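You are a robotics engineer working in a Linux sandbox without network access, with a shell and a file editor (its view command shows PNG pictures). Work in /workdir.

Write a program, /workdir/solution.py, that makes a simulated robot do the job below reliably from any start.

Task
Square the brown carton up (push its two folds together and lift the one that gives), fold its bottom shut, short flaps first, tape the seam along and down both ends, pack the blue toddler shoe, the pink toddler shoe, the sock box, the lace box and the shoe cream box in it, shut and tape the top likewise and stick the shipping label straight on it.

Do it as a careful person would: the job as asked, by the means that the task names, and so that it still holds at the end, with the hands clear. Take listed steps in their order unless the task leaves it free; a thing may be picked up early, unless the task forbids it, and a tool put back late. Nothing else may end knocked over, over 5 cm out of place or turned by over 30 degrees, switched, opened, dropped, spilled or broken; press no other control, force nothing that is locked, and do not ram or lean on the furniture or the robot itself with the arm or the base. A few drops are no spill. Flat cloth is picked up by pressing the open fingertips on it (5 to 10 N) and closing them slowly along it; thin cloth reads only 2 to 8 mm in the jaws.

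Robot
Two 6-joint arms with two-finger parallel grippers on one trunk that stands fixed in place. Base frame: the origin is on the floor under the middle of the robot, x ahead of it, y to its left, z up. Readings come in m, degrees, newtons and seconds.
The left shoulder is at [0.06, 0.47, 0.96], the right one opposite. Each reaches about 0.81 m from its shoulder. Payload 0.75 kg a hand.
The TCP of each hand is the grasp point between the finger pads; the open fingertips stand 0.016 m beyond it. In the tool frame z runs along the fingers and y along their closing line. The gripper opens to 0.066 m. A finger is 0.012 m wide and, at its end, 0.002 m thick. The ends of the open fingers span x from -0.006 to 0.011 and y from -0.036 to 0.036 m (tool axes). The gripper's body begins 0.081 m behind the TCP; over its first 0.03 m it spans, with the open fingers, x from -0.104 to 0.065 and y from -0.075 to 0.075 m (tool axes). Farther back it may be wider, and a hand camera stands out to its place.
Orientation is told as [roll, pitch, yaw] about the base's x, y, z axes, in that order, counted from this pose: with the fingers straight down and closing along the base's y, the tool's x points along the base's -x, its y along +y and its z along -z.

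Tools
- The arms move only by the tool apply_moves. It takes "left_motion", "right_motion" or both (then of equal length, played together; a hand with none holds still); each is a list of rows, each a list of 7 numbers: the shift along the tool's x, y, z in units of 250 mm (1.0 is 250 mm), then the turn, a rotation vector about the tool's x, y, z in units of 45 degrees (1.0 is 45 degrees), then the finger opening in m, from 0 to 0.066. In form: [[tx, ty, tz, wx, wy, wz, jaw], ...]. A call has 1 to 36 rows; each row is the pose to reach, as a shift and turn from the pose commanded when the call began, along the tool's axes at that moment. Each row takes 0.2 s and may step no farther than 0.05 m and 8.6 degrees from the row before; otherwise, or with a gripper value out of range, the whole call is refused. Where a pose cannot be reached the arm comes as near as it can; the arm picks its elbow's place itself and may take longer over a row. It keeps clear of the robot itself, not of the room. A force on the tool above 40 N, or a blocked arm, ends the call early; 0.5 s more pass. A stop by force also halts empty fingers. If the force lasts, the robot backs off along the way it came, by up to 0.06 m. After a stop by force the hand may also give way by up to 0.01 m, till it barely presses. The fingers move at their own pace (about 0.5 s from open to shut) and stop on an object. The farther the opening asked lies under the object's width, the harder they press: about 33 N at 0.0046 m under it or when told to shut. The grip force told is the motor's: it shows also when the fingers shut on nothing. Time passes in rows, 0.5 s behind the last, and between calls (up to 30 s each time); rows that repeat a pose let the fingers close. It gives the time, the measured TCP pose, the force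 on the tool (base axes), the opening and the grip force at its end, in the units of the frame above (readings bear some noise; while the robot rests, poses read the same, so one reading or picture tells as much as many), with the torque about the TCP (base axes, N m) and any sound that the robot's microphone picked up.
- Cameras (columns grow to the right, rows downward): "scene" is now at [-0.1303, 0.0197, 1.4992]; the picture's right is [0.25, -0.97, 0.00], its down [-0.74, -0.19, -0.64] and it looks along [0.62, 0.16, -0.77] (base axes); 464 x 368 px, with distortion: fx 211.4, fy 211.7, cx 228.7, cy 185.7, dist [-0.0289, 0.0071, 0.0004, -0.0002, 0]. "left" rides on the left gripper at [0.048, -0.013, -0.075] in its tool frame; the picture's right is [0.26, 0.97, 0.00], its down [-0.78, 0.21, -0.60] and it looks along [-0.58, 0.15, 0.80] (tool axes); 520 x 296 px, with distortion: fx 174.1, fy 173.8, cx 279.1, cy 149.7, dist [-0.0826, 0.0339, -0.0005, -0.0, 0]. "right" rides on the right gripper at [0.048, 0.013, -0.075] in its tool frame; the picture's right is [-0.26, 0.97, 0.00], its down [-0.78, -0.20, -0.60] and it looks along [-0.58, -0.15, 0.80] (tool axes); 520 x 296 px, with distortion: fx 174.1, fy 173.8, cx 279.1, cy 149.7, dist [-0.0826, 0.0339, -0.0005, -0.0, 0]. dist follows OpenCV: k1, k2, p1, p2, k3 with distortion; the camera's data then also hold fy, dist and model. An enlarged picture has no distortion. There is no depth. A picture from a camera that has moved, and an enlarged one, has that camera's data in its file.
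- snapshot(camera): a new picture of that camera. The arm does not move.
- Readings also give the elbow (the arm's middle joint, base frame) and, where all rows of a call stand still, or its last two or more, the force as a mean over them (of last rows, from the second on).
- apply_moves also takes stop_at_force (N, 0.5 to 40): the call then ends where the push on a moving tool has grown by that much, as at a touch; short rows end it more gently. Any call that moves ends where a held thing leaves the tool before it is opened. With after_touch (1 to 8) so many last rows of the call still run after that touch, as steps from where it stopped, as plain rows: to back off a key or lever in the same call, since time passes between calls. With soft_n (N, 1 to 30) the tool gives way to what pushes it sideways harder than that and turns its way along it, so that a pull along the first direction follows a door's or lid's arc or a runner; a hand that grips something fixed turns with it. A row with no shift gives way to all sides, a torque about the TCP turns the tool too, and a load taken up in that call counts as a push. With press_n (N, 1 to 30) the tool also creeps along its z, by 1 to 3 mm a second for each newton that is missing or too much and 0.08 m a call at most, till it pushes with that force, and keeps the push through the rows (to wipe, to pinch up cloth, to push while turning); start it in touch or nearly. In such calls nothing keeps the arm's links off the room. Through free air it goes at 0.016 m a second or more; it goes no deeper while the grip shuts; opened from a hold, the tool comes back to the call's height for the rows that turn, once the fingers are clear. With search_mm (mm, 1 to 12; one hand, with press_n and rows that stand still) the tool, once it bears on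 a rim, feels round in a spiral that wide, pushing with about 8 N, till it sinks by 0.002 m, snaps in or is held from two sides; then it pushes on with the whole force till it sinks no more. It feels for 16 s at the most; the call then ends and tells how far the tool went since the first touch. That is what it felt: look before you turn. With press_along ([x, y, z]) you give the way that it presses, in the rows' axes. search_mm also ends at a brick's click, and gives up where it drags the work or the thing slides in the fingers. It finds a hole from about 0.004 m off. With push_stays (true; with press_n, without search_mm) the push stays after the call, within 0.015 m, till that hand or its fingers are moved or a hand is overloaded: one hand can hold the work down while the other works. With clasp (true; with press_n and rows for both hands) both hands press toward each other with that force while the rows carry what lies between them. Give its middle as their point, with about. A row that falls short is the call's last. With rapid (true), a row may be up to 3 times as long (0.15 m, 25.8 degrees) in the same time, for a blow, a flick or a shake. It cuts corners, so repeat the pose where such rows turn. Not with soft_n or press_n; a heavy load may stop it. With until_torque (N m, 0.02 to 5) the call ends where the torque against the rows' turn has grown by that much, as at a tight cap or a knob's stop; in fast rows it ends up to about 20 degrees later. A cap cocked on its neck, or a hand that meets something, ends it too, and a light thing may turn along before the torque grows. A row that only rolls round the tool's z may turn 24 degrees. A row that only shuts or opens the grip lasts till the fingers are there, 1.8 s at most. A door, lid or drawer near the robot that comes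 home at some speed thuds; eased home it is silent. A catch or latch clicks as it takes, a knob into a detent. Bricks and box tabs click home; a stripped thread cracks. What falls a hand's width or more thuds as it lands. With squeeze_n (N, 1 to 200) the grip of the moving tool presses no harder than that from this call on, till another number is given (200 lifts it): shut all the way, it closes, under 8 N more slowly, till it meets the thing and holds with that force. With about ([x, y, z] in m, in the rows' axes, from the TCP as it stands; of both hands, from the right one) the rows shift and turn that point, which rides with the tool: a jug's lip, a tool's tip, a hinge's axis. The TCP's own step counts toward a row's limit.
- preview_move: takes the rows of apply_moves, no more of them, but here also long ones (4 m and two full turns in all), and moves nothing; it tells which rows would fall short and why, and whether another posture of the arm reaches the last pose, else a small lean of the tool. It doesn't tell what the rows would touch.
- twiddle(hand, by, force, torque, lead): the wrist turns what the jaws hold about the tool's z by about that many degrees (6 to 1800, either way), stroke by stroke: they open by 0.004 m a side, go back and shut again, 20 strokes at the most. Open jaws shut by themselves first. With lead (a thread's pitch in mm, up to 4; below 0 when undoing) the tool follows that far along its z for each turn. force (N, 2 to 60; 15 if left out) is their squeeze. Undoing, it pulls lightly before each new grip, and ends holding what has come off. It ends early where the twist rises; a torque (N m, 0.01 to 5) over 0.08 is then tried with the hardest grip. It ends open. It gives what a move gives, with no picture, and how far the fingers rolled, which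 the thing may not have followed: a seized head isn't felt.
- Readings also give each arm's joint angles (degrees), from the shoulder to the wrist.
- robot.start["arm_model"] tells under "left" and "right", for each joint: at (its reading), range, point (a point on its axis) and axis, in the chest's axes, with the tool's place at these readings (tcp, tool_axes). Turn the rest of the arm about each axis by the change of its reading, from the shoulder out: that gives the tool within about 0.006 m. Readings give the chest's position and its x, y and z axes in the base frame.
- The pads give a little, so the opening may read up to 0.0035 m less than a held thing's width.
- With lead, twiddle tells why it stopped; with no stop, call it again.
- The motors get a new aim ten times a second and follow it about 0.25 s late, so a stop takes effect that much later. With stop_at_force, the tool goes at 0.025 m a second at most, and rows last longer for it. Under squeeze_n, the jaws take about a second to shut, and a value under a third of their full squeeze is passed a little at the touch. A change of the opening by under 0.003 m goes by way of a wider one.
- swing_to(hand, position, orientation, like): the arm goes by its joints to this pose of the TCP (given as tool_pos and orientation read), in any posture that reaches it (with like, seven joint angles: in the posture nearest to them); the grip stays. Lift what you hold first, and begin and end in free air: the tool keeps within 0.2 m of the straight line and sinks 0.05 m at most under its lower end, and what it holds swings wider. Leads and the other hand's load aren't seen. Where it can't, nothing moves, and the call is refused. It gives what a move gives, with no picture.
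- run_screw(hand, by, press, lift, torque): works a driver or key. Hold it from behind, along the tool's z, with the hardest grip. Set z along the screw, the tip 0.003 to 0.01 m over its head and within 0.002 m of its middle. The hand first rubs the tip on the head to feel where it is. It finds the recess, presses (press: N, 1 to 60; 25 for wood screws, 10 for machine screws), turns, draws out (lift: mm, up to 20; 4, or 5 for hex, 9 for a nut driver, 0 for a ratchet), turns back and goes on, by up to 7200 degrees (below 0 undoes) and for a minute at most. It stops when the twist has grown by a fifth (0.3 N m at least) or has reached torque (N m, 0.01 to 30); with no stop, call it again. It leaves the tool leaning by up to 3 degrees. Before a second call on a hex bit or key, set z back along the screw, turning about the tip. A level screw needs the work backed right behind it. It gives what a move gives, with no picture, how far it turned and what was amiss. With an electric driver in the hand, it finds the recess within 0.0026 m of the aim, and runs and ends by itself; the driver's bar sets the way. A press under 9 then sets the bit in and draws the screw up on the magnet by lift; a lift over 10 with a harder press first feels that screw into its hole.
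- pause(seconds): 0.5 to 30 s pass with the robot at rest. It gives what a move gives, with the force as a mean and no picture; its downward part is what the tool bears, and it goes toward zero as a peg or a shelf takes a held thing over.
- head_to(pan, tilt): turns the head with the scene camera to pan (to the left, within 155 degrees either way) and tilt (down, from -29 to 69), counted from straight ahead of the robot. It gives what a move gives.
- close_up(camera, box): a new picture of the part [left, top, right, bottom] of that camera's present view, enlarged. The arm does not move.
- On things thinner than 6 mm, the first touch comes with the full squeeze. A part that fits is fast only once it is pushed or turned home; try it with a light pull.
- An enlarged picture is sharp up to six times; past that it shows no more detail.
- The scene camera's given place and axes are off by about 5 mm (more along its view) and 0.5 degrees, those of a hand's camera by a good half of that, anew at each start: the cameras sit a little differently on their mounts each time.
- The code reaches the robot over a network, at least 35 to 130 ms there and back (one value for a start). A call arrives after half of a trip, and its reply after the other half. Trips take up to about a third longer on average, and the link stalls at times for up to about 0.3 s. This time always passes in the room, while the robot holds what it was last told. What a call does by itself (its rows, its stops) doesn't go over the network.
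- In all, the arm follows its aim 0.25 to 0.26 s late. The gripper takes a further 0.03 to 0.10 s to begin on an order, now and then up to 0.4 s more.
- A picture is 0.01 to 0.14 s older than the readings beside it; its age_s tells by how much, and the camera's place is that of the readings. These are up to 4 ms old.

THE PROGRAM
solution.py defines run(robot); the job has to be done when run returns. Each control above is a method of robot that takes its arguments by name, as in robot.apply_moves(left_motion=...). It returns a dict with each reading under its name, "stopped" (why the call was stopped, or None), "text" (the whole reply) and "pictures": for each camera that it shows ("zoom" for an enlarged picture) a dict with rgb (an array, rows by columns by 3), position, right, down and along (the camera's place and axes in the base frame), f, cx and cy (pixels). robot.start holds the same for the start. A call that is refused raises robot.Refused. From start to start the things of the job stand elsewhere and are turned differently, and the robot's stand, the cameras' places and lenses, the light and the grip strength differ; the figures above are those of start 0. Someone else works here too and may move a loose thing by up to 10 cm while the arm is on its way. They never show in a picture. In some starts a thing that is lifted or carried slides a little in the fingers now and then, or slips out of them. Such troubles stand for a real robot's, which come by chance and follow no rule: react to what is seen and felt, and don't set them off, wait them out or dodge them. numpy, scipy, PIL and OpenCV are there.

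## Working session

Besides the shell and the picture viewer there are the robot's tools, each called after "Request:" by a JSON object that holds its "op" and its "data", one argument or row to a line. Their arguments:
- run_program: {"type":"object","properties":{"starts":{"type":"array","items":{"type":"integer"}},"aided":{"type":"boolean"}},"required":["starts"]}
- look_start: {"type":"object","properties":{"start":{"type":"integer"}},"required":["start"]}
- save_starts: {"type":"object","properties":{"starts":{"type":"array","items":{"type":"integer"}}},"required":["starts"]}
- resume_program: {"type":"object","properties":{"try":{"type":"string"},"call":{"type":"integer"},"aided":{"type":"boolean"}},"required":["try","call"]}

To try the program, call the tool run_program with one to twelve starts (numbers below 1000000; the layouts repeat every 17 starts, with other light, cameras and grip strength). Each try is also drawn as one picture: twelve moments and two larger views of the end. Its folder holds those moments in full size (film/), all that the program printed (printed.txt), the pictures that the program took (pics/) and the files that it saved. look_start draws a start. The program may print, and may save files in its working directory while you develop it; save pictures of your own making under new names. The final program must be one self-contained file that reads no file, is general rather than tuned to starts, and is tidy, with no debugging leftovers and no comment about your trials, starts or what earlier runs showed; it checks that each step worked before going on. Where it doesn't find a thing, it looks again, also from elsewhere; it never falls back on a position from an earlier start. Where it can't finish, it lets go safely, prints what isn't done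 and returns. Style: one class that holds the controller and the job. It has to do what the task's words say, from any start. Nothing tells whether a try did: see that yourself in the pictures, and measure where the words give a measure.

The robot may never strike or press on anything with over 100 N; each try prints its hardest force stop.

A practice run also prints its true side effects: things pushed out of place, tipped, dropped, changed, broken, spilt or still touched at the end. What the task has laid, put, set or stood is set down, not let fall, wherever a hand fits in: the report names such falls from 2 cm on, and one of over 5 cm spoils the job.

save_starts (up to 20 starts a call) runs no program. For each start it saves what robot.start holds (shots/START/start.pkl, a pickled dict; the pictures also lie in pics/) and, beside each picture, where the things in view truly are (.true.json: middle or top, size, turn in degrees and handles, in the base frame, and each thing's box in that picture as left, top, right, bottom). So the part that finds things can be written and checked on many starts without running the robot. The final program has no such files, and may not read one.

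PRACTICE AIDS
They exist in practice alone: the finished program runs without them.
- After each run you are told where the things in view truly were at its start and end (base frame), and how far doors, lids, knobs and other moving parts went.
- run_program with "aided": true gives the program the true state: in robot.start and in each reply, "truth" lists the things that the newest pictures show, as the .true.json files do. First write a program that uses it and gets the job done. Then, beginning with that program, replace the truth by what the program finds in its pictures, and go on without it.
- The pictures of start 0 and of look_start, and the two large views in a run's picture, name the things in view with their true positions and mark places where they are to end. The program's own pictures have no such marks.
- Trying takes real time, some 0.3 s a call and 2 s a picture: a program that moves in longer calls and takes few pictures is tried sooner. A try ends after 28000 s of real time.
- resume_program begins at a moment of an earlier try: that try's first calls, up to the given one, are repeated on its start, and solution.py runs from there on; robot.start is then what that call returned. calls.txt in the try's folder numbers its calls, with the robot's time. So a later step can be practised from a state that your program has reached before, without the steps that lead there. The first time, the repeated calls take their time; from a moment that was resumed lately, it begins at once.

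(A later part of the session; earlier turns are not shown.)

```bash
cd /workdir; sed -n 880,1300p base.py
```

```text
        place = self.approach("right", name, go_to)
        hold = self.best_hold(name, self.places[name])[1]
        self.move(right=self.holding(name, place, hold), step=0.012)
        self.grip("right", 0)
        demand(0.015 < self.width("right") < 0.064, f"the {name} is not in the fingers")
        self.load = name, place, hold
        self.move(right=self.holding(name, place, hold, 0.13), step=0.015)
        demand(self.width("right") > 0.015, f"the {name} has slipped from the fingers")
        return hold

    def check_hold(self):
        """Make sure that the good is still in the fingers, and that a shoe has not swivelled in them."""
        name, place, hold = self.load
        demand(self.width("right") > 0.015, f"the {name} has slipped from the fingers")
        if name.endswith("shoe"):
            gripped, parts, pivot = self.holding(name, place, hold), GOODS[name].parts[1:], self.tip_of("right")
            view, level = self.look(pivot, 0.3), self.measured("right")[1] @ gripped.axes.T @ place.axes

            def model(x):
                axes = level @ turn(Y, x[3])
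                return parts, Place(pivot + x[:3] / 1000 - axes @ SHOE_GRIP, axes)

            x = fit(view, model, [vec(0, 0, 0, a) for a in range(-30, 121, 10)], vec(3, 3, 3, 0))
            self.note_hold(view, model, x)
            demand(abs(x[3]) < 25, f"the {name} has swivelled in the fingers")

    def set_down(self, place, hold, sweep=0):
        """Set the good on the bench; a sweep about its far end brings one that hangs in the fingers level again."""
        name = self.load[0]
        way = [(within(place, sweep * (1 - c), 0, 0.002 + 0.095 * s), place.axes) for c, s in map(cs, (85, 65, 45, 25, 0))]
        self.move(right=self.holding(name, Place(*way[0]), hold, 0.035))
        self.move(right=[self.holding(name, Place(*w), hold) for w in way], step=0.012)
        self.grip("right", 0.066)
        self.load, self.places[name] = None, place
        self.move(right=self.holding(name, place, hold, 0.13))

    def work_room(self):
        """The blocks of bench that the carton and the hands still need before the goods are packed."""
        rooms = [(PACKING, block([-0.11, 0.11], [-0.15, 0.15], [-1, 1])),
                 (Place(PACKING.p, np.eye(3)), block([0, 1], [-0.085, 1], [-1, 1]))]
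        if self.box:
            return rooms
        flats = [partway(self.places["flat carton"], self.opening_place(), t) for t in (0, 0.5, 1)]
        needs = block([-0.15, 0.15], [-0.44, 0.3], [-1, 1]), block([-0.09, 0.09], [-0.55, 0], [-1, 1])
        return [*rooms, *product(flats, needs), (self.racking_place(), block([-0.16, 0.16], [-0.29, 0.3], [-1, 1])),
                (PACKING, block([-0.05, 0.05], [-0.25, 0], [-0.06, 1]))]

    def spots(self, name, hold, view):
        """Bare places out of the way where a good can be set down and taken again, their costs and their footprints."""
        again = (0, 90, 0) if name.endswith("shoe") else (hold[0], 70, 0)
        body, rooms = GOODS[name].bodies[0], self.work_room()
        bare = among("bench white")[view.kinds].astype(np.uint8)
        for other in GOODS.keys() & self.places.keys():
            outline = np.vstack([footprint(self.places[other], b, 0.012) + z * Z for b in GOODS[other].bodies for z in b[:2, 2]])
            cv2.fillConvexPoly(bare, cv2.convexHull(project(view, outline).astype(np.int32)), 1)
        bare, places, costs = np.pad(~opened(bare == 0, 7), (0, 1)), [self.places[name]], [np.inf]
        for x, y, yaw in np.random.default_rng(0).uniform((0.26, -0.55, -180), (0.62, 0, 180), (int(2e6 * body[0, 0] ** 2), 3)):
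            place = Place(vec(x, y, TABLE), turn(Z, yaw))
            rim = footprint(place, body, 0.015)
            u, v = np.clip(project(view, rim), -1, view.kinds.shape[::-1]).astype(int).T
            if bare[v, u].all() and rim[:, 0].max() < 0.64 and intrusion(name, place, rooms) < -0.012:
                cost = sum(self.awkwardness(name, place, h, {"open carton": PACKING}) for h in ((*hold[:2], 0), again))
                if cost < np.inf:
                    places.append(place)
                    costs.append(cost + 15 * self.screened(name, place) - 40 * np.linalg.norm(place.p - PACKING.p))
        return places, np.array(costs), np.array([footprint(place, body)[::2] + 0.01 * Z for place in places])

    def plan_room(self, names):
        """Which good to set aside first, and where, so that all of these find room; another one may have to give way."""
        view, chance, plans = self.look(vec(0.42, -0.3, TABLE), 0.9), np.random.default_rng(0), []
        holds = {name: self.best_hold(name, self.places[name])[1] for name in GOODS if name in self.places}
        spots = {name: self.spots(name, hold, view) for name, hold in holds.items()}
        for trial in range(40 * len(names)):
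            order = chance.permutation([name for name in holds if name in names or chance.random() < 0.25 * (not self.box)])
            plan, total = dict(self.places), 0
            for name in order:
                places, costs, footprints = spots[name]
                room = clearance(footprints, name, plan)
                costs = costs + np.where(room < 0.012, np.inf, 0.9 / room.clip(0.012, 0.05))
                best = np.argmin(costs + chance.normal(0, trial % 20, len(costs)))
                total += 40 + costs[best] + self.awkwardness(name, plan[name], holds[name], plan)
                plan[name] = places[best]
            total += sum(self.tightness(name, plan[name], (0, 90, 0), plan) for name in holds)
            plans.append((total, str(order[0]), plan[order[0]]))
        total, name, place = min(plans, key=lambda entry: entry[0])
        return name, place if total < np.inf else None

    def put_aside(self, *names):
        """Make one move toward getting these goods out of the way; tell whether there was room for it."""
        name, goal = self.plan_room(names)
        if not goal:
            return False
        hold = (*self.pick(name)[:2], 0)
        self.swing(right=self.holding(name, goal, hold, 0.13))
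        self.check_hold()
        self.set_down(goal, hold)
        self.park("right")
        return True

    def make_room(self):
        self.gun_spot = self.gun_spot or self.find("tape gun")
        for _ in range(9):
            self.find("flat carton")
            crowding = [name for name in GOODS if intrusion(name, self.find_in_reach(name), self.work_room()) > 0]
            if not crowding or not self.put_aside(*crowding):
                return
        raise RuntimeError("the goods are still in the way")

    def lies_outside(self, name):
        with suppress(RuntimeError):
            return clearance(self.find(name).p[None], name, {"open carton": self.box}) > 0
        return False

    def pack(self, name, roll):
        """Lay a shoe heel first at the near end, or a box at the far end, with the hand rolled toward one side."""
        if not close(self.box, PACKING, 0.035, 10):
            self.slide(PACKING)
        if name in self.brought and not self.lies_outside(name):
            self.places.pop(name, None)
            return
        for other in list(GOODS)[list(GOODS).index(name):]:
            self.find_in_reach(other)
        is_shoe, self.places["open carton"] = name.endswith("shoe"), self.box
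        cost, hold = self.best_hold(name, self.places[name])
        if cost > 25 or is_shoe and hold[0]:
            self.put_aside(name)
            self.find(name)
        hold = self.pick(name)
        self.swing(right=tip(vec(0.4, -0.3, 1.05), aimed(30, 85)))
        box = self.find_box(0)
        y, pitch = (-0.066, np.clip(hold[1], 88, 100)) if is_shoe else (0.072, 67)

        def inside(roll, up, inward=0, aside=0):
            axes, (c, s) = turn(Y, -roll) @ aimed(90, pitch), np.abs(cs(roll))
            z = up - 0.107 + (0.018 * c + 0.027 * s if is_shoe else 0.008 * c + 0.024 * s)
            return tip(within(box, 0.098 * axes[0, 2] + np.sign(roll) * aside, y - np.sign(y) * inward, z), box.axes @ axes)

        self.brought.add(name)
        self.move(right=inside(roll, 0.285 if is_shoe else 0.24, 0.026))
        self.settle("right")
        self.check_hold()
        demand(close(self.find_box(0), box, 0.02, 7), "the carton has been moved")
        for aside in (0, 0.006, -0.006):
            self.move(right=inside(roll, 0.057, 0.009, aside), step=0.014)
            self.move(right=inside(roll, 0, 0, aside), step=0.005)
            short = self.measured("right")[0][2] - self.aim["right"].p[2]
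            self.note(f"in {short:.3f}")
            if short < 0.015:
                break
        demand(short < 0.04, f"the {name} does not go in")
        if abs(roll) < 10:
            self.move(right=inside(-6, 0.002), step=0.005)
        self.grip("right", min(0.066, self.width("right") + 0.012))
        self.load = None
        del self.places[name]
        self.move(right=[self.shifted("right", -0.02 * self.aim["right"].axes[:, 2]), inside(roll, 0.215, 0.026)], step=0.015)
        self.park("right")
        self.note_goods()

    # ---- carton ----
    # A standing carton's place is the middle of its shut top; y runs along the seam, away from the right arm.

    def racking_place(self):
        """Where the left fold is to lie while the carton is squared, clear of the tape gun."""
        return Place(vec(0.39, np.clip(self.gun_spot.p[1] - 0.26, 0.1, 0.22), TABLE), np.eye(3))

    def opening_place(self):
        """The nearest place of the flat carton at which the soft arms can push its folds together hard enough."""
        def give(hand, pose):
            q = reaching(hand, pose)
            return np.inf if q is None else np.linalg.norm(forward(hand, q + lag(hand, q, 0, pose))[0] - pose.p)

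        fold = self.places["flat carton"]
        best = Place(vec(0.335, within(fold, 0, -0.1, 0)[1] + 0.1, TABLE), np.eye(3))
        places = (partway(fold, best, t) for t in np.linspace(0, 1, 21))
        return next((p for p in places if max(give(*hold) for hold in self.on_folds(p, 0, 30).items()) < 0.054
                     and abs(heading(p)) < 6), best)

    def on_folds(self, fold, angle, force=0, out=0, up=0):
        """The fingertips on both folds, with the short walls raised by an angle; past square the left fold is lifted.

        The right fingertips are pitched so that their corners meet the middle of a fold that lies flat.
        A fold that already gapes is at no sure height, so they reach down past it."""
        (c, s), tilt, pitch = cs(angle), turn(X, max(0, angle - 93) / 2), min(74, 128 - angle)
        first = (54, 62, 46)[self.tries % 3]
        slope = np.interp(angle, (4, 17, 60, 100, 137), (74, 74, 88, 88, 65) if self.gaping else (first, 38, 48, 56, 52))
        left = tilt @ (0, 0.262 + out, self.floor["left"] + 0.011 * cs(pitch)[0])
        right = tilt @ (0, -0.163 * c - out, self.floor["right"] + 0.0065 + 0.162 * s)
        right[2] -= self.gaping * np.interp(angle, (0, 5, 60, 100), (0, 0.012, 0.012, 0))
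        edge, down = vec(self.off_middle, -0.258, up), min(force / 5, 2.5) * (angle == up == 0) * Z
        return {"left": tip(within(fold, *edge + left), fold.axes @ tilt @ aimed(-90, pitch), 0.044,
                            force * fold.axes @ (0, -0.9, -0.15) - down),
                "right": tip(within(fold, *edge + right), fold.axes @ aimed(90, slope), 0.044,
                             force * fold.axes @ unit(left - right + 0.02 * max(0, 1 - angle / 30) * Z) - down)}

    def move_folds(self, *way, step=0.006):
        self.move(**together([self.on_folds(*w) for w in way]), step=step)

    def resting(self, hand, force):
        """Whether the hand bears down on something with this force."""
        return self.reading[hand + "_wrist_force"][2] > force

    def take_folds(self):
        """Feel for the bench on both sides of the flat carton, and skim the fingertips over it up to the folds."""
        last, self.floor = self.places["flat carton"], dict.fromkeys(HANDS, 0.007)
        self.off_middle = np.clip(0.32 - within(last, 0, -0.42, 0)[0], 0, 0.07)
        self.move_folds((last, 0, 0, 0.014, 0.025), step=0.025)
        self.settle(*HANDS)
        fold = self.places["flat carton"] = follow(self.look(within(last, 0, -0.21, 0), 0.7), FLAT, last)
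        demand(close(fold, last, 0.03, 10), "the carton has been moved")
        self.move_folds((fold, 0, 0, 0.014, 0.02))
        for _ in range(10):
            self.move_folds((fold, 0, 0, 0.014))
            aloft = [h for h in HANDS if not self.resting(h, 8)]
            if not aloft:
                break
            self.floor.update({h: self.floor[h] - 0.002 for h in aloft})
        self.floor = {h: self.floor[h] + (self.measured(h)[0] - self.aim[h].p)[2] for h in HANDS}
        self.note(f"floor {np.round(list(self.floor.values()), 4)}")
        self.move_folds((fold, 0, 0, 0.014, 0.005))
        for force, out in ((0, 0.011), (0, 0.007), (0, 0.003), (1, 0), (3, 0), (6, 0), (9, 0), (13, 0)):
            self.move_folds((fold, 0, force, out))
            self.floor = {h: self.floor[h] + 0.001 * sum(self.resting(h, f) for f in (11, 17, 23)) for h in HANDS}
        self.note(f"taken {np.round(list(self.floor.values()), 4)}")
        return fold

    def open_folds(self):
        """Push the folds of the flat carton together and lift the right one until the short walls are half up."""
        self.swing(**self.on_folds(self.places["flat carton"], 0, 0, 0.014, 0.12))
        fold, goal = self.take_folds(), self.opening_place()
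        if not close(fold, goal, 0.008, 2):
            way = [(partway(fold, goal, t), 0, 9, 0, 0.005) for t in np.linspace(0, 1, 5)]
            self.move_folds(*way, (goal, 0, 0, 0.014, 0.005), step=0.01)
            self.places["flat carton"] = goal
            fold = self.take_folds()
        self.move_folds(*[(fold, *w) for w in ((0, 22), (2, 28), (9, 30), (17, 29), (25, 24), (33, 17), (42, 9))])
        self.note("opened")
        slack = (self.measured("left")[0] - self.aim["left"].p - self.measured("right")[0] + self.aim["right"].p) @ fold.axes[:, 1]
        if slack > 0.012:
            self.move_folds((fold, 20, 9), (fold, 0, 7, 0, 0.003))
        demand(-0.018 < slack <= 0.012, "the folds do not give")

    def square_up(self):
        """Open the carton and go well past square, since the board springs back."""
        self.park(*HANDS)
        goal, angle = self.racking_place(), 0
        if self.tries:
            with suppress(RuntimeError):
                angle = 87 + self.find_tube()[1]
        self.gaping = 4.5 < angle < 52
        if angle <= 4.5:
            self.make_room()
            self.open_folds()
        else:
            fold = self.places["flat carton"]
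            self.swing(**self.on_folds(fold, angle, 0, 0.025, 0.12))
            self.move_folds((fold, angle, 0, 0.025, 0.003), step=0.015)
            self.move_folds((fold, angle), (fold, angle, 6), (fold, max(angle, 20), np.interp(angle, (5, 20), (18, 8))),
                            (fold, max(angle, 42), 9))
            self.note("again")
        angle = max(angle, 42)
        self.move_folds(*[(partway(self.places["flat carton"], goal, t), angle, 7, 0, 0.005) for t in np.linspace(0, 1, 5)], step=0.012)
        self.places["flat carton"] = goal
        self.note("moved")
        self.move_folds(*[(goal, a, 6, 0, 0.002) for a in (*np.linspace(angle, 93, 4), 102, 111, 120, 130)], (goal, 137, 7), step=0.012)
        self.note("racked")
        self.call("pause", seconds=15)
        self.move_folds((goal, 125, 2), (goal, 110, 1), (goal, 93), step=0.012)
        self.move_folds((goal, 85, 0, 0.004), (goal, 85, 0, 0.04, 0.03), (goal, 80, 0, 0.07, 0.2), step=0.015)
        self.note("squared")
        demand(self.find_tube()[1] > -13, "the carton is not square")

    def stand_up(self):
        """Pinch the bottom's short flaps and stand the carton on its other end."""
        if self.box:
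            return
        fold, rack = self.find_tube()
        start, goal = lying(fold, rack), Place(vec(0.345, 0.03, UPENDED.p[2]), turn(Z, -8))

        def pinch(t, jaw, out=0, up=0):
            place, (c, s) = partway(start, goal, t), cs(90 * t)
            place.p[2] = TABLE + 0.0885 * c + 0.198 * s + up
            return {h: tip(within(place, 0.045, 0.127 * g + 0.045 * cs(rack)[1], 0.05 + out),
                           place.axes @ aimed(0, 112), jaw) for h, g in SIDE.items()}

        self.swing(**pinch(0, 0.06, 0.05, 0.13))
        self.move(**together([pinch(0, 0.06, 0.05), pinch(0, 0.06)]), step=0.015)
        self.move(**pinch(0, 0))
        self.note("pinch")
        demand(min(map(self.width, HANDS)) > 0.001, "a flap is not in the fingers")
        way = [pinch(t, 0, up=0.02) for t in np.linspace(0, 1, 10)]
        self.carrying = True
        self.move(**together(way[:7]), step=0.02, spin=5)
        self.box = goal
        self.move(**together(way[7:]), step=0.02, spin=5)
        self.move(**pinch(1, 0, up=-0.003), step=0.006)
        self.note("stood")
        self.carrying = False
        self.move(**pinch(1, 0.05))
        self.move(**pinch(1, 0.05, 0.06))

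    def slide(self, goal):
        """Draw the open carton to another place by its upright short flaps."""
        def pinch(place, up, jaw):
            return {h: tip(within(place, 0, 0.131 * g, 0.048 + up), place.axes @ turn(X, -8 * g) @ DOWN, jaw)
                    for h, g in SIDE.items()}

        for _ in range(3):
            self.park(*HANDS)
            box = self.find_box(0)
            if close(box, goal, 0.015, 4.5):
                return
            self.swing(**pinch(box, 0.07, 0.05))
            for way in ([(box, 0, 0.05)], [(box, 0, 0)], [(partway(box, goal, i / 6), 0.003, 0) for i in range(7)],
                        [(goal, 0, 0.04)], [(goal, 0.07, 0.04)]):
                self.move(**together([pinch(*w) for w in way]), step=0.014)
            self.box = goal
        raise RuntimeError("the carton does not follow the hands")

    def turn_over(self):
        """Clasp the carton by its ends, roll it upright in the air and set it down for packing."""
        if self.box.p[2] < 0.9:
            return
        box = self.find_box(90)
        start, goal = Place(box.p - 0.068 * Z, box.axes), Place(PACKING.p - 0.047 * Z, PACKING.axes)
        aloft = Place(vec(0.365, 0.08, 1.0), UPENDED.axes)

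        def clasp(place, roll, pitch, force=0, out=0, up=0):
            right = place.axes @ aimed(90, pitch) @ turn(Z, roll)
            left = place.axes @ aimed(-72, pitch) @ turn(Z, 270 - roll)
            return {"right": Pose(within(place, 0, -0.13 - out, up) - right @ FINGERTIP, right, 0.066, force * place.axes[:, 1]),
                    "left": Pose(within(place, 0, 0.131 + out, up) - left @ FINGERTIP, left, 0, -force * place.axes[:, 1])}

        ready = clasp(start, 180, 36, 0, 0.04, 0.11)
        self.swing(left=ready["left"])
        self.swing(right=ready["right"], bend=-1)
        self.move(**clasp(start, 180, 36, 0, 0.02))
        self.move(**together([clasp(start, 180, 36), clasp(start, 180, 36, 11)]), step=0.005)
        self.move(**clasp(start, 180, 30, 11, up=0.05), step=0.015)
        self.move(**clasp(aloft, 180, 0, 11), step=0.015)
        self.note(f"apart {np.linalg.norm(self.tip_of('left') - self.tip_of('right')):.3f}")
        demand(np.linalg.norm(self.tip_of("left") - self.tip_of("right")) > 0.235, "the carton is not between the hands")
        self.carrying = True
        self.move(**together([clasp(aloft, r, 0, 11) for r in range(150, -1, -30)]), step=0.015)
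        self.box = PACKING
        self.note("rolled")
        self.move(**together([clasp(goal, 0, 30, 11, up=0.05), clasp(goal, 0, 34, 11)]), step=0.012)
        self.note("down")
        self.carrying = False
        self.move(**together([clasp(goal, 0, 34), clasp(goal, 0, 34, 0, 0.012, 0.03), clasp(goal, 0, 34, 0, 0.05, 0.2)]), step=0.012)

    # ---- flaps ----

    def on_short_flap(self, box, out, x, angle, reach, force=0, up=0):
        """A point on the flap of the end that faces out, folded by an angle, and the push on it there."""
        c, s = cs(angle)
        normal = c * out + s * Z
        point = 0.127 * out + vec(x, 0, up - 0.0053) + reach * (c * Z - s * out) + 0.003 * normal
        return within(box, *point), -force * box.axes @ normal

    def on_short_flaps(self, box, *fold):
        touches = {h: self.on_short_flap(box, g * Y, 0.009 * (1 - g), *fold) for h, g in SIDE.items()}
        return {h: tip(point, box.axes @ aimed(-90 * SIDE[h], 50) @ turn(Z, -90), 0, push) for h, (point, push) in touches.items()}

    def astride_corner(self, box, roll, *fold):
        """The left hand with one finger on the far short flap and the other outside the left long flap."""
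        point, push = self.on_short_flap(box, Y, -0.055, *fold)
        axes = box.axes @ aimed(-92, 33) @ turn(Z, -roll)
        return Pose(point - axes @ (0.004, 0.036, 0.016), axes, 0.066, push + np.clip(roll / 7 - 7, 0, 5) * box.axes[:, 0])

    def on_long_flap(self, hand, x, z, inward=0, down=0):
        g = SIDE[hand]
        return tip(within(self.box, -g * x, 0.066 + 0.008 * g, z), self.box.axes @ aimed(52 - 78 * g, 40), 0,
                   self.box.axes @ (g * inward, 0, -down))

    def fold_long_flaps(self, *hands):
        def on_flaps(*touch):
            return {h: self.on_long_flap(h, *touch) for h in hands}

        def behind():
            return max(np.linalg.norm(self.measured(h)[0] - self.aim[h].p) for h in hands)

        force = 7 if self.flaps[1] < 20 and hands == ("right",) else 3
        self.swing(**on_flaps(0.125, 0.13))
        self.move(**on_flaps(0.125, 0.072))
        self.move(**together([on_flaps(*w) for w in ((0.09, 0.072), (0.08, 0.07, force), (0.045, 0.06, force, 2))]), step=0.008)
        self.note("level")
        if behind() > 0.015 and force > 3:
            self.move(**on_flaps(0.04, 0.06, 12, 2), step=0.008, hold=2)
        self.move(**together([on_flaps(*w) for w in ((0.03, 0.046, force - 2, 4), (0.025, 0.028, 2, 7), (0.027, 0, 0, 16))]), step=0.008)
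        self.note("long")
        demand(behind() < 0.025, "a long flap does not go down")

    def spread_long_flaps(self):
        """Bend both long flaps outward; one that leans in bars the short ones."""
        def astride(angles, reach, jaw):
            return {h: tip(within(self.box, *turn(Y, -g * a) @ Z * reach - 0.0885 * g * X),
                           self.box.axes @ turn(Y, -g * np.clip(a, 14, 32)) @ aimed(90, 90 + 15 * g), jaw)
                    for (h, g), a in zip(SIDE.items(), angles)}

        leaning = -self.flaps[[3, 1]].clip(-10, 10)
        self.swing(**astride((0, 0), 0.14, 0.05))
        self.move(**together([astride(leaning, 0.09, 0.05), astride(leaning, 0.05, 0.05), astride((0, 0), 0.05, 0.014),
                              astride((48, 48), 0.05, 0.014)]), step=0.012)
        self.call("pause", seconds=5)
        self.move(**together([astride((5, 5), 0.05, 0.03), astride((5, 5), 0.14, 0.03)]), step=0.012)
        self.park(*HANDS)
        self.find_box(self.flaps)

    def fold_all_flaps(self):
        if self.tries in (1, 3) or max(self.flaps[1], self.flaps[3] - 5) > 5.5:
            self.spread_long_flaps()
        box = self.box
        arc = ((0, 0.058, 0), (30, 0.058, 2), (60, 0.05, 4), (80, 0.045, 5), (104, 0.04, 6))
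        clear = self.on_short_flaps(box, 90, 0.01, 0, 0.12)
        self.swing(**self.on_short_flaps(box, -20, 0.06, 0, 0.06))
        self.move(**self.on_short_flaps(box, -20, 0.06))
        self.move(**together([self.on_short_flaps(box, *a) for a in arc]), step=0.008)
        self.note("shorts")
        self.move(clear["left"])
```

```bash
cd /workdir; sed -n 1300,1690p base.py
```

```text
        self.move(clear["left"])
        self.swing(left=self.astride_corner(box, 35, 30, 0.03, 0, 0.09))
        self.move(self.astride_corner(box, 35, 30, 0.03))
        self.move([self.astride_corner(box, 35, *a) for a in ((55, 0.03, 2), (80, 0.029, 6), (100, 0.028, 17))], step=0.008)
        self.note("astride")
        self.move([self.astride_corner(box, roll, 100, 0.028, 20) for roll in (50, 65, 80, 95, 108)])
        self.note("rolled")
        self.move(right=clear["right"])
        box = self.find_box((95, 0, 90, 50))
        self.fold_long_flaps("right")
        self.move([self.astride_corner(box, roll, 90, *w) for roll, *w in ((85, 0.028, 4), (65, 0.028, 0, 0.006), (65, -0.05, 0, 0.04))],
                  step=0.012)
        self.move(self.shifted("left", 0.09 * Z))
        self.note("out")
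        self.find_box((90, 90, 90, 30))
        self.fold_long_flaps("left")

    def shut(self):
        """Fold the flaps that are not yet down, the short ones first, and leave the right hand astride the seam."""
        self.park(*HANDS)
        self.find_box(0, (50, 0, 50, 0), (80, 35, 80, 35), 90)
        if self.flaps[1::2].min() > 20:
            self.fold_long_flaps(*HANDS)
        elif self.flaps[[0, 2, 3]].min() > 35:
            self.fold_long_flaps("left")
            self.fold_long_flaps("right")
        else:
            self.fold_all_flaps()
        level = self.aim["right"].axes
        rolled = level @ turn(Z, 14)
        self.move(right=[*[self.shifted("right", jaw / 2 * rolled[:, 1], axes=rolled, jaw=jaw, push=-9 * Z) for jaw in np.linspace(0, 0.066, 9)],
                         self.shifted("right", 0.033 * level[:, 1], push=-9 * Z, jaw=0.066),
                         self.shifted("right", 0.033 * level[:, 1], push=-21 * Z, jaw=0.066)])
        self.move([self.on_long_flap("left", x, z) for x, z in ((0.035, 0.02), (0.1, 0.12))])
        self.note("held")

    # ---- tape ----

    def gun_tilted(self, gun, angle, back, up=0, borne=0.7):
        """The left hand's pose with the gun's handle raised by an angle over its nose on the bench."""
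        axes, (c, s) = gun.axes @ turn(Y, angle), cs(angle)
        grip = within(gun, *GUN_GRIP) + (0.2 * s + 0.019 * (c - 1) + up) * Z - back * gun.axes[:, 0]
        tool = axes @ self.held.axes.T
        return Pose(grip + axes @ (GUN_ROLLER - GUN_GRIP) - tool @ self.held.p, tool, 0, borne * GUN_WEIGHT)

    def gun_at(self, y, z, lean, push=(0, 0), x=0, yaw=0, cant=14):
        """The left hand's pose that puts the roller there, with the gun leaning along the seam.

        The gun is canted so that a push on the roller's rim runs through the fingers and does not swivel it."""
        gun = self.box.axes @ turn(Z, yaw) @ turn(X, -lean) @ turn(Y, -cant) @ np.column_stack([-Z, -Y, -X])
        axes = gun @ self.held.axes.T
        push = self.box.axes @ (0, *push)
        return eased("left", Pose(within(self.box, x, y, z) - axes @ self.held.p, axes, 0, push + GUN_WEIGHT,
                                  np.cross(axes @ self.held.p, push + 1.5 * Z)), self.held.p)

    def roller(self):
        """Where the roller has got to, in the carton's axes."""
        return (within(Place(*self.measured("left")), *self.held.p) - self.box.p) @ self.box.axes

    def find_roller(self):
        """Look how the gun sits in the fingers."""
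        self.settle("left")
        p, axes = self.measured("left")
        pivot, last = p + axes @ within(self.held, *GUN_GRIP - GUN_ROLLER), axes @ self.held.axes
        view = self.look(pivot - last @ GUN_GRIP, 0.42)

        def model(x):
            turned = last @ Rot.from_rotvec(x[3:] / 2, degrees=True).as_matrix()
            return GUN, Place(pivot + last @ x[:3] / 1000 - turned @ GUN_GRIP, turned)

        x = fit(view, model, [vec(0, 0, 0, 0, a, 0) for a in (-30, 0, 30)], vec(2, 20, 6, 2, 0.3, 2))
        demand(convincing(view, *model(x)), "the tape gun is not in the fingers")
        gun = model(x * (1, 0, 1, 0, 1, 0))[1]
        self.held = Place(axes.T @ (within(gun, *GUN_ROLLER) - p), axes.T @ gun.axes)

    def grip_gun(self, name, grip, slant):
        def over(gun, up):
            return Pose(within(gun, *grip) + up * Z, gun.axes @ slant, 0.054)

        def go_to(gun):
            self.swing(left=over(gun, 0.22))
            self.move(over(gun, 0.05))

        gun = self.approach("left", name, go_to)
        self.move(over(gun, 0), step=0.01)
        self.grip("left", 0)
        demand(0.018 < self.width("left") < 0.027, "the tape gun's handle is not in the fingers")
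        self.gun_home, self.places[name] = self.gun_home or gun, gun
        return gun

    def slide_gun(self, goal, name="tape gun", grip=GUN_GRIP):
        """Draw the gun over the bench to a place, by a quarter turn at a time, unless it lies there."""
        def twist(slant):
            postures = [reaching("left", eased("left", Pose(within(place, *grip), place.axes @ slant))) for place in way]
            return max(np.inf if q is None else abs(q[5]) for q in postures)

        for _ in range(7):
            self.park("left")
            gun = self.find(name)
            angle, handle = angle_between(gun.axes, goal.axes), within(gun, *grip)
            if np.linalg.norm(gun.p - goal.p) < 0.025 and angle < 7:
                return
            if handle[0] < 0.25 or handle[1] < 0.34 or np.linalg.norm(handle - SHOULDER["left"]) > 0.63:
                self.draw_near("left", name, (0.035, 0, 0.026))
                continue
            way = [Place(partway(gun, goal, min(1, 2 * t)).p, partway(gun, goal, t * t * 95 / max(95, angle)).axes)
                   for t in np.linspace(0, 1, 7)]
            slant = min(DOWN, turn(Z, 180) @ DOWN, key=twist)
            self.grip_gun(name, grip, slant)
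            self.move([Pose(within(place, *grip), place.axes @ slant) for place in way[1:]], step=0.012, spin=4)
            self.places[name] = way[-1]
            self.grip("left", 0.054)
            self.move(self.shifted("left", 0.15 * Z))
        raise RuntimeError("the tape gun does not follow the hand")

    def right_gun(self):
        """Tip a gun that has fallen on its other side back over its nose, letting its handle swivel in a light grip."""
        name, grip, length = "overturned gun", vec(-0.11, 0.018, -0.004), 0.258
        self.slide_gun(Place(vec(0.49, min(0.56, self.gun_spot.p[1]), 0.769), turn(Z, 180)), name, GUN_GRIP * (1, -1, 1))
        gun = self.grip_gun(name, grip, turn(Z, 180) @ DOWN)
        nose = within(gun, *grip + 0.27 * length * X)
        self.move([self.aim["left"]._replace(p=nose + gun.axes @ (-length * c, 0, length * s)) for c, s in map(cs, range(70, 181, 10))],
                  step=0.012, squeeze_n=11)
        self.grip("left", 0.054, squeeze_n=200)
        self.move(self.shifted("left", 0.15 * Z))
        del self.places[name]

    def fetch_gun(self):
        """Take the gun backhanded; for that its nose has to point well to the left of the arm."""
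        self.park("left")
        try:
            self.find("tape gun")
        except RuntimeError:
            self.right_gun()
        spot = np.maximum(self.gun_spot.p, 0.42 * X)
        self.slide_gun(Place(spot, turn(Z, bearing(spot - SHOULDER["left"]) + 22)))
        gun = self.grip_gun("tape gun", GUN_GRIP, GUN_SLANT)
        self.held = Place(GUN_SLANT.T @ (GUN_ROLLER - GUN_GRIP), GUN_SLANT.T)
        way = ((15, 0.01), (30, 0.02), (45, 0.03), (58, 0.04), (70, 0.047), (70, 0.047, 0.05))
        self.move([self.gun_tilted(gun, *w) for w in way], step=0.015)

    def lay_gun_down(self):
        """Set the nose on the bench and lower the handle, swivelling the gun back to how it was gripped."""
        gun = self.places["tape gun"]
        self.move(self.shifted("left", max(0, 0.07 - self.roller()[2]) * Z, push=GUN_WEIGHT, twist=0 * X))
        self.roll(GUN_ROUND[0], step=0.025)
        self.find_roller()
        self.move(self.gun_tilted(gun, 70, 0.047, 0.05, 1))
        way = [self.gun_tilted(gun, *w) for w in ((62, 0.03, 0.02), (62, 0.03, 0.004), (50, 0.07, 0.004), (38, 0.1, 0.004), (25, 0.1, 0.004))]
        self.held = Place(GUN_SLANT.T @ self.held.axes.T @ self.held.p, GUN_SLANT.T)
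        self.move(way + [self.gun_tilted(gun, 12, 0, 0.004), self.gun_tilted(gun, 0, 0, 0, 0)], step=0.015)
        self.grip("left", 0.054)
        self.held = None
        self.move(left=self.shifted("left", 0.25 * Z))

    def roll(self, *way, step=0.007):
        """Take the roller along a way; tell what was heard."""
        before = len(self.heard)
        self.move([self.gun_at(*w) for w in way], step=step, spin=4 if step < 0.01 else 5.5)
        return self.heard[before:]

    def tape_near_end(self):
        """Roll up the near end and over its edge, harder or farther to a side till tape is heard to unroll all the way."""
        def up_to(z, push, out=0):
            heard = self.roll((-0.141 - out, z, -9, (push, 0), x, -7, 3), step=0.025 if out else 0.007)
            self.note_push(push)
            return "rip" in heard

        for push, x in ((7.5, -0.006), (9, -0.006), (9, 0.006), (9, -0.018), (11, -0.006)):
            self.roll(GUN_ROUND[0], (0.165, 0.035, 28), step=0.025)
            self.find_roller()
            self.roll(*GUN_ROUND, step=0.025)
            up_to(0.04, 0, 0.024)
            up_to(-0.051, 0, 0.013)
            if up_to(-0.048, push) | up_to(-0.03, push) and up_to(-0.011, push) | up_to(0.007, push):
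                edge = ((-0.138, 0.04, 0), (-0.112, 0.036, 0), (-0.112, 0.024, 0), (-0.112, 0.016, 8.5), (-0.112, 0.036, 0))
                if "snap" not in self.roll(*[(y, z, -15, (0, -force), x + 0.002) for y, z, force in edge]):
                    self.heard = ""
                    return x + 0.002
            else:
                up_to(self.roller()[2], 0, 0.015)
            up_to(0.04, 0, 0.024)
            self.roll(*GUN_ROUND[::-1], step=0.025)
            self.find_box(90)
        raise RuntimeError("the tape does not stick")

    def press_on(self, way, push, x):
        """Roll through (y, z, lean), again a little to either side where no tape unrolls; tell where the seam was found."""
        def landing(point):
            return (*point + 2 * back, (0, 0), x), (*point + back, (0, 0), x), (*point, push, x)

        back = np.r_[-0.008 * unit(push), 0]
        self.roll(*landing(way[0]))
        for last, point in zip(way, way[1:]):
            demand("snap" not in self.heard, "the tape has parted")
            heard = self.roll((*point, push, x))
            for aside in (0.012, -0.024, 0.034):
                if "rip" not in heard:
                    self.note(f"seek {x:.3f}", self.box)
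                    self.roll(landing(point)[0], landing(last)[0])
                    x += aside
                    heard = self.roll(*landing(last), (*point, 1.15 * vec(*push), x))
            demand("rip" in heard, "the tape has left the seam")
        self.note("end", self.box)
        return x

    def lay_strip(self):
        """Tape up the near end, along the seam and down the far end, and cut the tape off there."""
        self.roll(GUN_ROUND[0], step=0.025)
        self.find_box(90)
        x = self.press_on([vec(-0.099, 0.016, -15), vec(-0.072, 0.016, -18)], (0, -8.5), self.tape_near_end())
        aside = tip(within(self.box, 0.062, 0, 0.02), self.box.axes @ aimed(140, 40), 0)
        self.move(right=[self.shifted("right", 0.02 * Z, push=0 * Z), aside, aside._replace(p=aside.p - 0.02 * Z, push=-19 * Z)])
        x = self.press_on(np.linspace((-0.074, 0.016, 0), (0.12, 0.016, 22), 6), (0, -8.5), x)
        self.roll((0.128, 0.028, 22, (0, 0), x), (0.163, 0.025, 25))
        self.find_roller()
        self.roll((0.165, 0.015, 60), (0.162, -0.005, 88), step=0.012)
        x = self.press_on([vec(0.144, -0.013, 91), vec(0.144, -0.052, 91)], (-5.5, 0), 0.005)
        self.roll((0.144, -0.05, 45, (-4.5, 0), x), (0.146, -0.047, 30, (-4.5, 0), x), step=0.012)
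        self.roll((0.17, -0.045, 30), (0.18, 0.07, 25), step=0.025)
        demand("snap" in self.heard, "the tape is not cut off")

    def check_strip(self):
        """Look at the seam from above, and at both ends from the hands."""
        self.park(*HANDS)
        box = self.find_box(90)
        marks = [redness(self.look(box.p, 0.4), box, block([0], np.linspace(-0.11, 0.11, 12), [0]))]
        self.swing(**{h: tip(within(box, 0, 0.22 * g, 0.03), box.axes @ aimed(-90 * g, 68), 0.066) for h, g in SIDE.items()})
        for hand, g in SIDE.items():
            view = self.look(within(box, 0, 0.128 * g, -0.04), 0.2, hand)
            marks.append(redness(view, box, block([0], [0.128 * g], [-0.02, -0.03, -0.04])))
        self.park(*HANDS)
        self.note(f"strip {[(100 * m).round() for m in marks]}")
        demand(np.concatenate(marks).min() > 0.05, "the strip of tape has a gap")

    def seal(self):
        if not self.strip_laid:
            self.shut()
            self.fetch_gun()
            self.lay_strip()
            self.strip_laid = True
            self.move(right=self.shifted("right", 0.1 * Z, push=0 * Z))
            self.lay_gun_down()
        self.strip_laid = False
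        self.check_strip()

    # ---- label ----

    def draw_aside(self):
        """Press on the taped carton and draw it away from the label's feeder."""
        def on_top(place, up, force=0):
            return tip(place.p + up * Z, place.axes @ aimed(90, 55), 0.066, -force * Z)

        for _ in range(3):
            self.park(*HANDS)
            box = self.find_box(90)
            if close(box, LABELLING, 0.025, 15):
                return
            self.swing(right=on_top(box, 0.08))
            self.move(right=[on_top(box, 0.004), on_top(box, 0.004, 14), on_top(LABELLING, 0.004, 14), on_top(LABELLING, 0.06)],
                      step=0.012)
            self.box = LABELLING
        raise RuntimeError("the carton does not follow the hand")

    def label_spot(self):
        """The label's place: along the middle of the nearer long flap."""
        return Place(within(self.box, -0.0435, 0, 0), self.box.axes @ turn(Z, -90))

    def dab(self, label, x, y, up, force=0):
        return tip(within(label, x, y, up), self.box.axes @ aimed(100, 50), 0, -force * Z)

    def stick_label(self):
        """Pinch the label's free end, peel it off, lay its far end on the carton and hold that down while letting go."""
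        def pinch(place, x, z, pitch, jaw=0):
            return tip(within(place, x, 0, z), place.axes @ aimed(0, pitch) @ turn(Z, -90), jaw)

        def go_to(label):
            self.swing(left=pinch(label, -0.08, 0.14, 10, 0.03), bend=-1)
            self.move(pinch(label, -0.08, 0, 30, 0.03))

        def on_feeder(x):
            return FEEDER, nudged(Place(rough.p + x[3] * Z / 1000, rough.axes), x)

        def in_hand(x):
            return drooping(14, 19 + x[3]), nudged(Place(spot.p + 0.075 * Z, spot.axes), x)

        self.find("label")
        self.find_box(90)
        rough, spot = self.approach("left", "label", go_to), self.label_spot()
        label = on_feeder(fit(self.look(rough.p, 0.3, "left"), on_feeder, [vec(-z, 0, 0, z) for z in (-8, 0, 8)]).clip(-20, 20))[1]
        self.move([pinch(label, -0.075, 0.002, 30, 0.03), pinch(label, -0.042, 0.002, 30, 0.03)], step=0.008)
        self.grip("left", 0)
        self.move([pinch(label, -0.06, 0.02, 30), pinch(label, -0.1, 0.05, 25), pinch(label, -0.14, 0.15, 10)], step=0.01)
        self.move([pinch(spot, -0.15, 0.12, 10), pinch(spot, -0.045, 0.1, 10), pinch(spot, -0.044, 0.072, 14)])
        self.settle("left")
        view = self.look(spot.p + 0.05 * Z, 0.3)
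        off = fit(view, in_hand, [np.zeros(4)])
        self.note_label(view, spot, in_hand(off)[1])
        demand(convincing(view, *in_hand(off), 0.3), "the label is not in the fingers")
        over = nudged(spot, off.clip(-3, 3) - off)
        self.move([pinch(over, -0.044, 0.07, 14), pinch(over, -0.042, 0.03, 28), pinch(over, -0.042, 0.015, 35)], step=0.008)
        self.swing(right=self.dab(spot, 0.035, 0, 0.1))
        self.move(right=[self.dab(spot, 0.035, 0, 0.01), self.dab(spot, 0.035, 0, 0.004, 8)], step=0.012)
        self.grip("left", 0.014)
        self.move([pinch(over, -0.08, 0.018, 35, 0.014), pinch(over, -0.14, 0.08, 35, 0.014)], step=0.008)
        self.move(right=self.dab(spot, 0.035, 0, 0.04))

    def press_label(self):
        """Dab the label down all over, since rubbing would drag the carton along."""
        self.park("left")
        spot = self.label_spot()
        self.swing(right=self.dab(spot, 0.045, 0, 0.05))
        for y, x in product((0, -0.026, 0.026), (0.045, 0.015, -0.015, -0.045)):
            self.move(right=[self.dab(spot, x, y, *touch) for touch in ((0.025,), (0.004,), (0.004, 8))], step=0.012)
            self.move(right=self.dab(spot, x, y, 0.025))
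        self.park("right")
        view = self.look(spot.p, 0.3)
        seen = follow(view, LABEL, spot)
        self.note_label(view, spot, seen)
        demand(convincing(view, LABEL, seen, 0.3) and close(seen, spot, 0.03, 10), "the label does not lie straight on the top")

    # ---- the job ----

    def let_go(self):
        """After a mishap, set down what the hands hold and take them out of the way."""
        def lower():
            room = min(lowest(h, self.joints(h)) for h in HANDS) - TABLE
            self.move(**{h: self.shifted(h, -room * Z) for h in HANDS}, stop_at_force=20)

        def put_back():
            self.move(right=self.shifted("right", max(0, 1.07 - self.aim["right"].p[2]) * Z))
            self.swing(right=self.holding(*self.load, 0.28))
            self.set_down(*self.load[1:], 0.095)

        def release(up):
            self.move(**{h: self.shifted(h, up * Z, jaw=min(0.066, self.width(h) + 0.015), push=0 * X) for h in free},
                      squeeze_n=200)

        if self.width("left") < 0.015:
            self.held = None
        free = HANDS[1:] if self.held else HANDS
        laden = bool(self.load) and self.width("right") > 0.015
        actions = [lower] * self.carrying + [put_back] * laden + [lambda: release(0), lambda: release(0.13), lambda: self.park(*free)]
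        for action in actions + [self.lay_gun_down] * bool(self.held) + [lambda: self.park(*HANDS)]:
            with suppress(RuntimeError, self.robot.Refused):
                action()
        self.carrying, self.load = False, None

    def steps(self):
        """What is to be done, in order: (words, method, arguments)."""
        return [("check the cameras and arms", self.calibrate),
                ("make room on the bench", self.make_room),
                ("square the carton up", self.square_up),
                ("stand it on end", self.stand_up),
                ("set it ready for taping", self.slide, UPENDED),
                ("shut and tape its bottom", self.seal),
                ("turn it upright", self.turn_over),
                ("set it ready for packing", self.slide, PACKING),
                *[(f"pack the {name}", self.pack, name, roll) for name, roll in zip(GOODS, (22, -22, -30, 4, 30))],
                ("set the carton ready for taping", self.slide, CLOSING),
                ("shut and tape its top", self.seal),
                ("put the tape gun back", lambda: self.slide_gun(self.gun_home)),
                ("draw the carton aside", self.draw_aside),
                ("stick the label on", self.stick_label),
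                ("press the label down", self.press_label)]

    def attempt(self, words, method, *arguments):
        """Try a step a few times; tell whether it worked."""
        for self.tries in range(6):
            try:
                method(*arguments)
                return True
            except (RuntimeError, self.robot.Refused) as trouble:
                print(f"Could not {words}: {trouble}")
                self.let_go()
        return False

    def run(self):
        steps = self.steps()
        while steps and self.attempt(*steps[0]):
            del steps[0]
        print("Not done: " + ", ".join(step[0] for step in steps) if steps else "The carton is packed, taped and labelled.")


def run(robot):
    Packer(robot).run()
```

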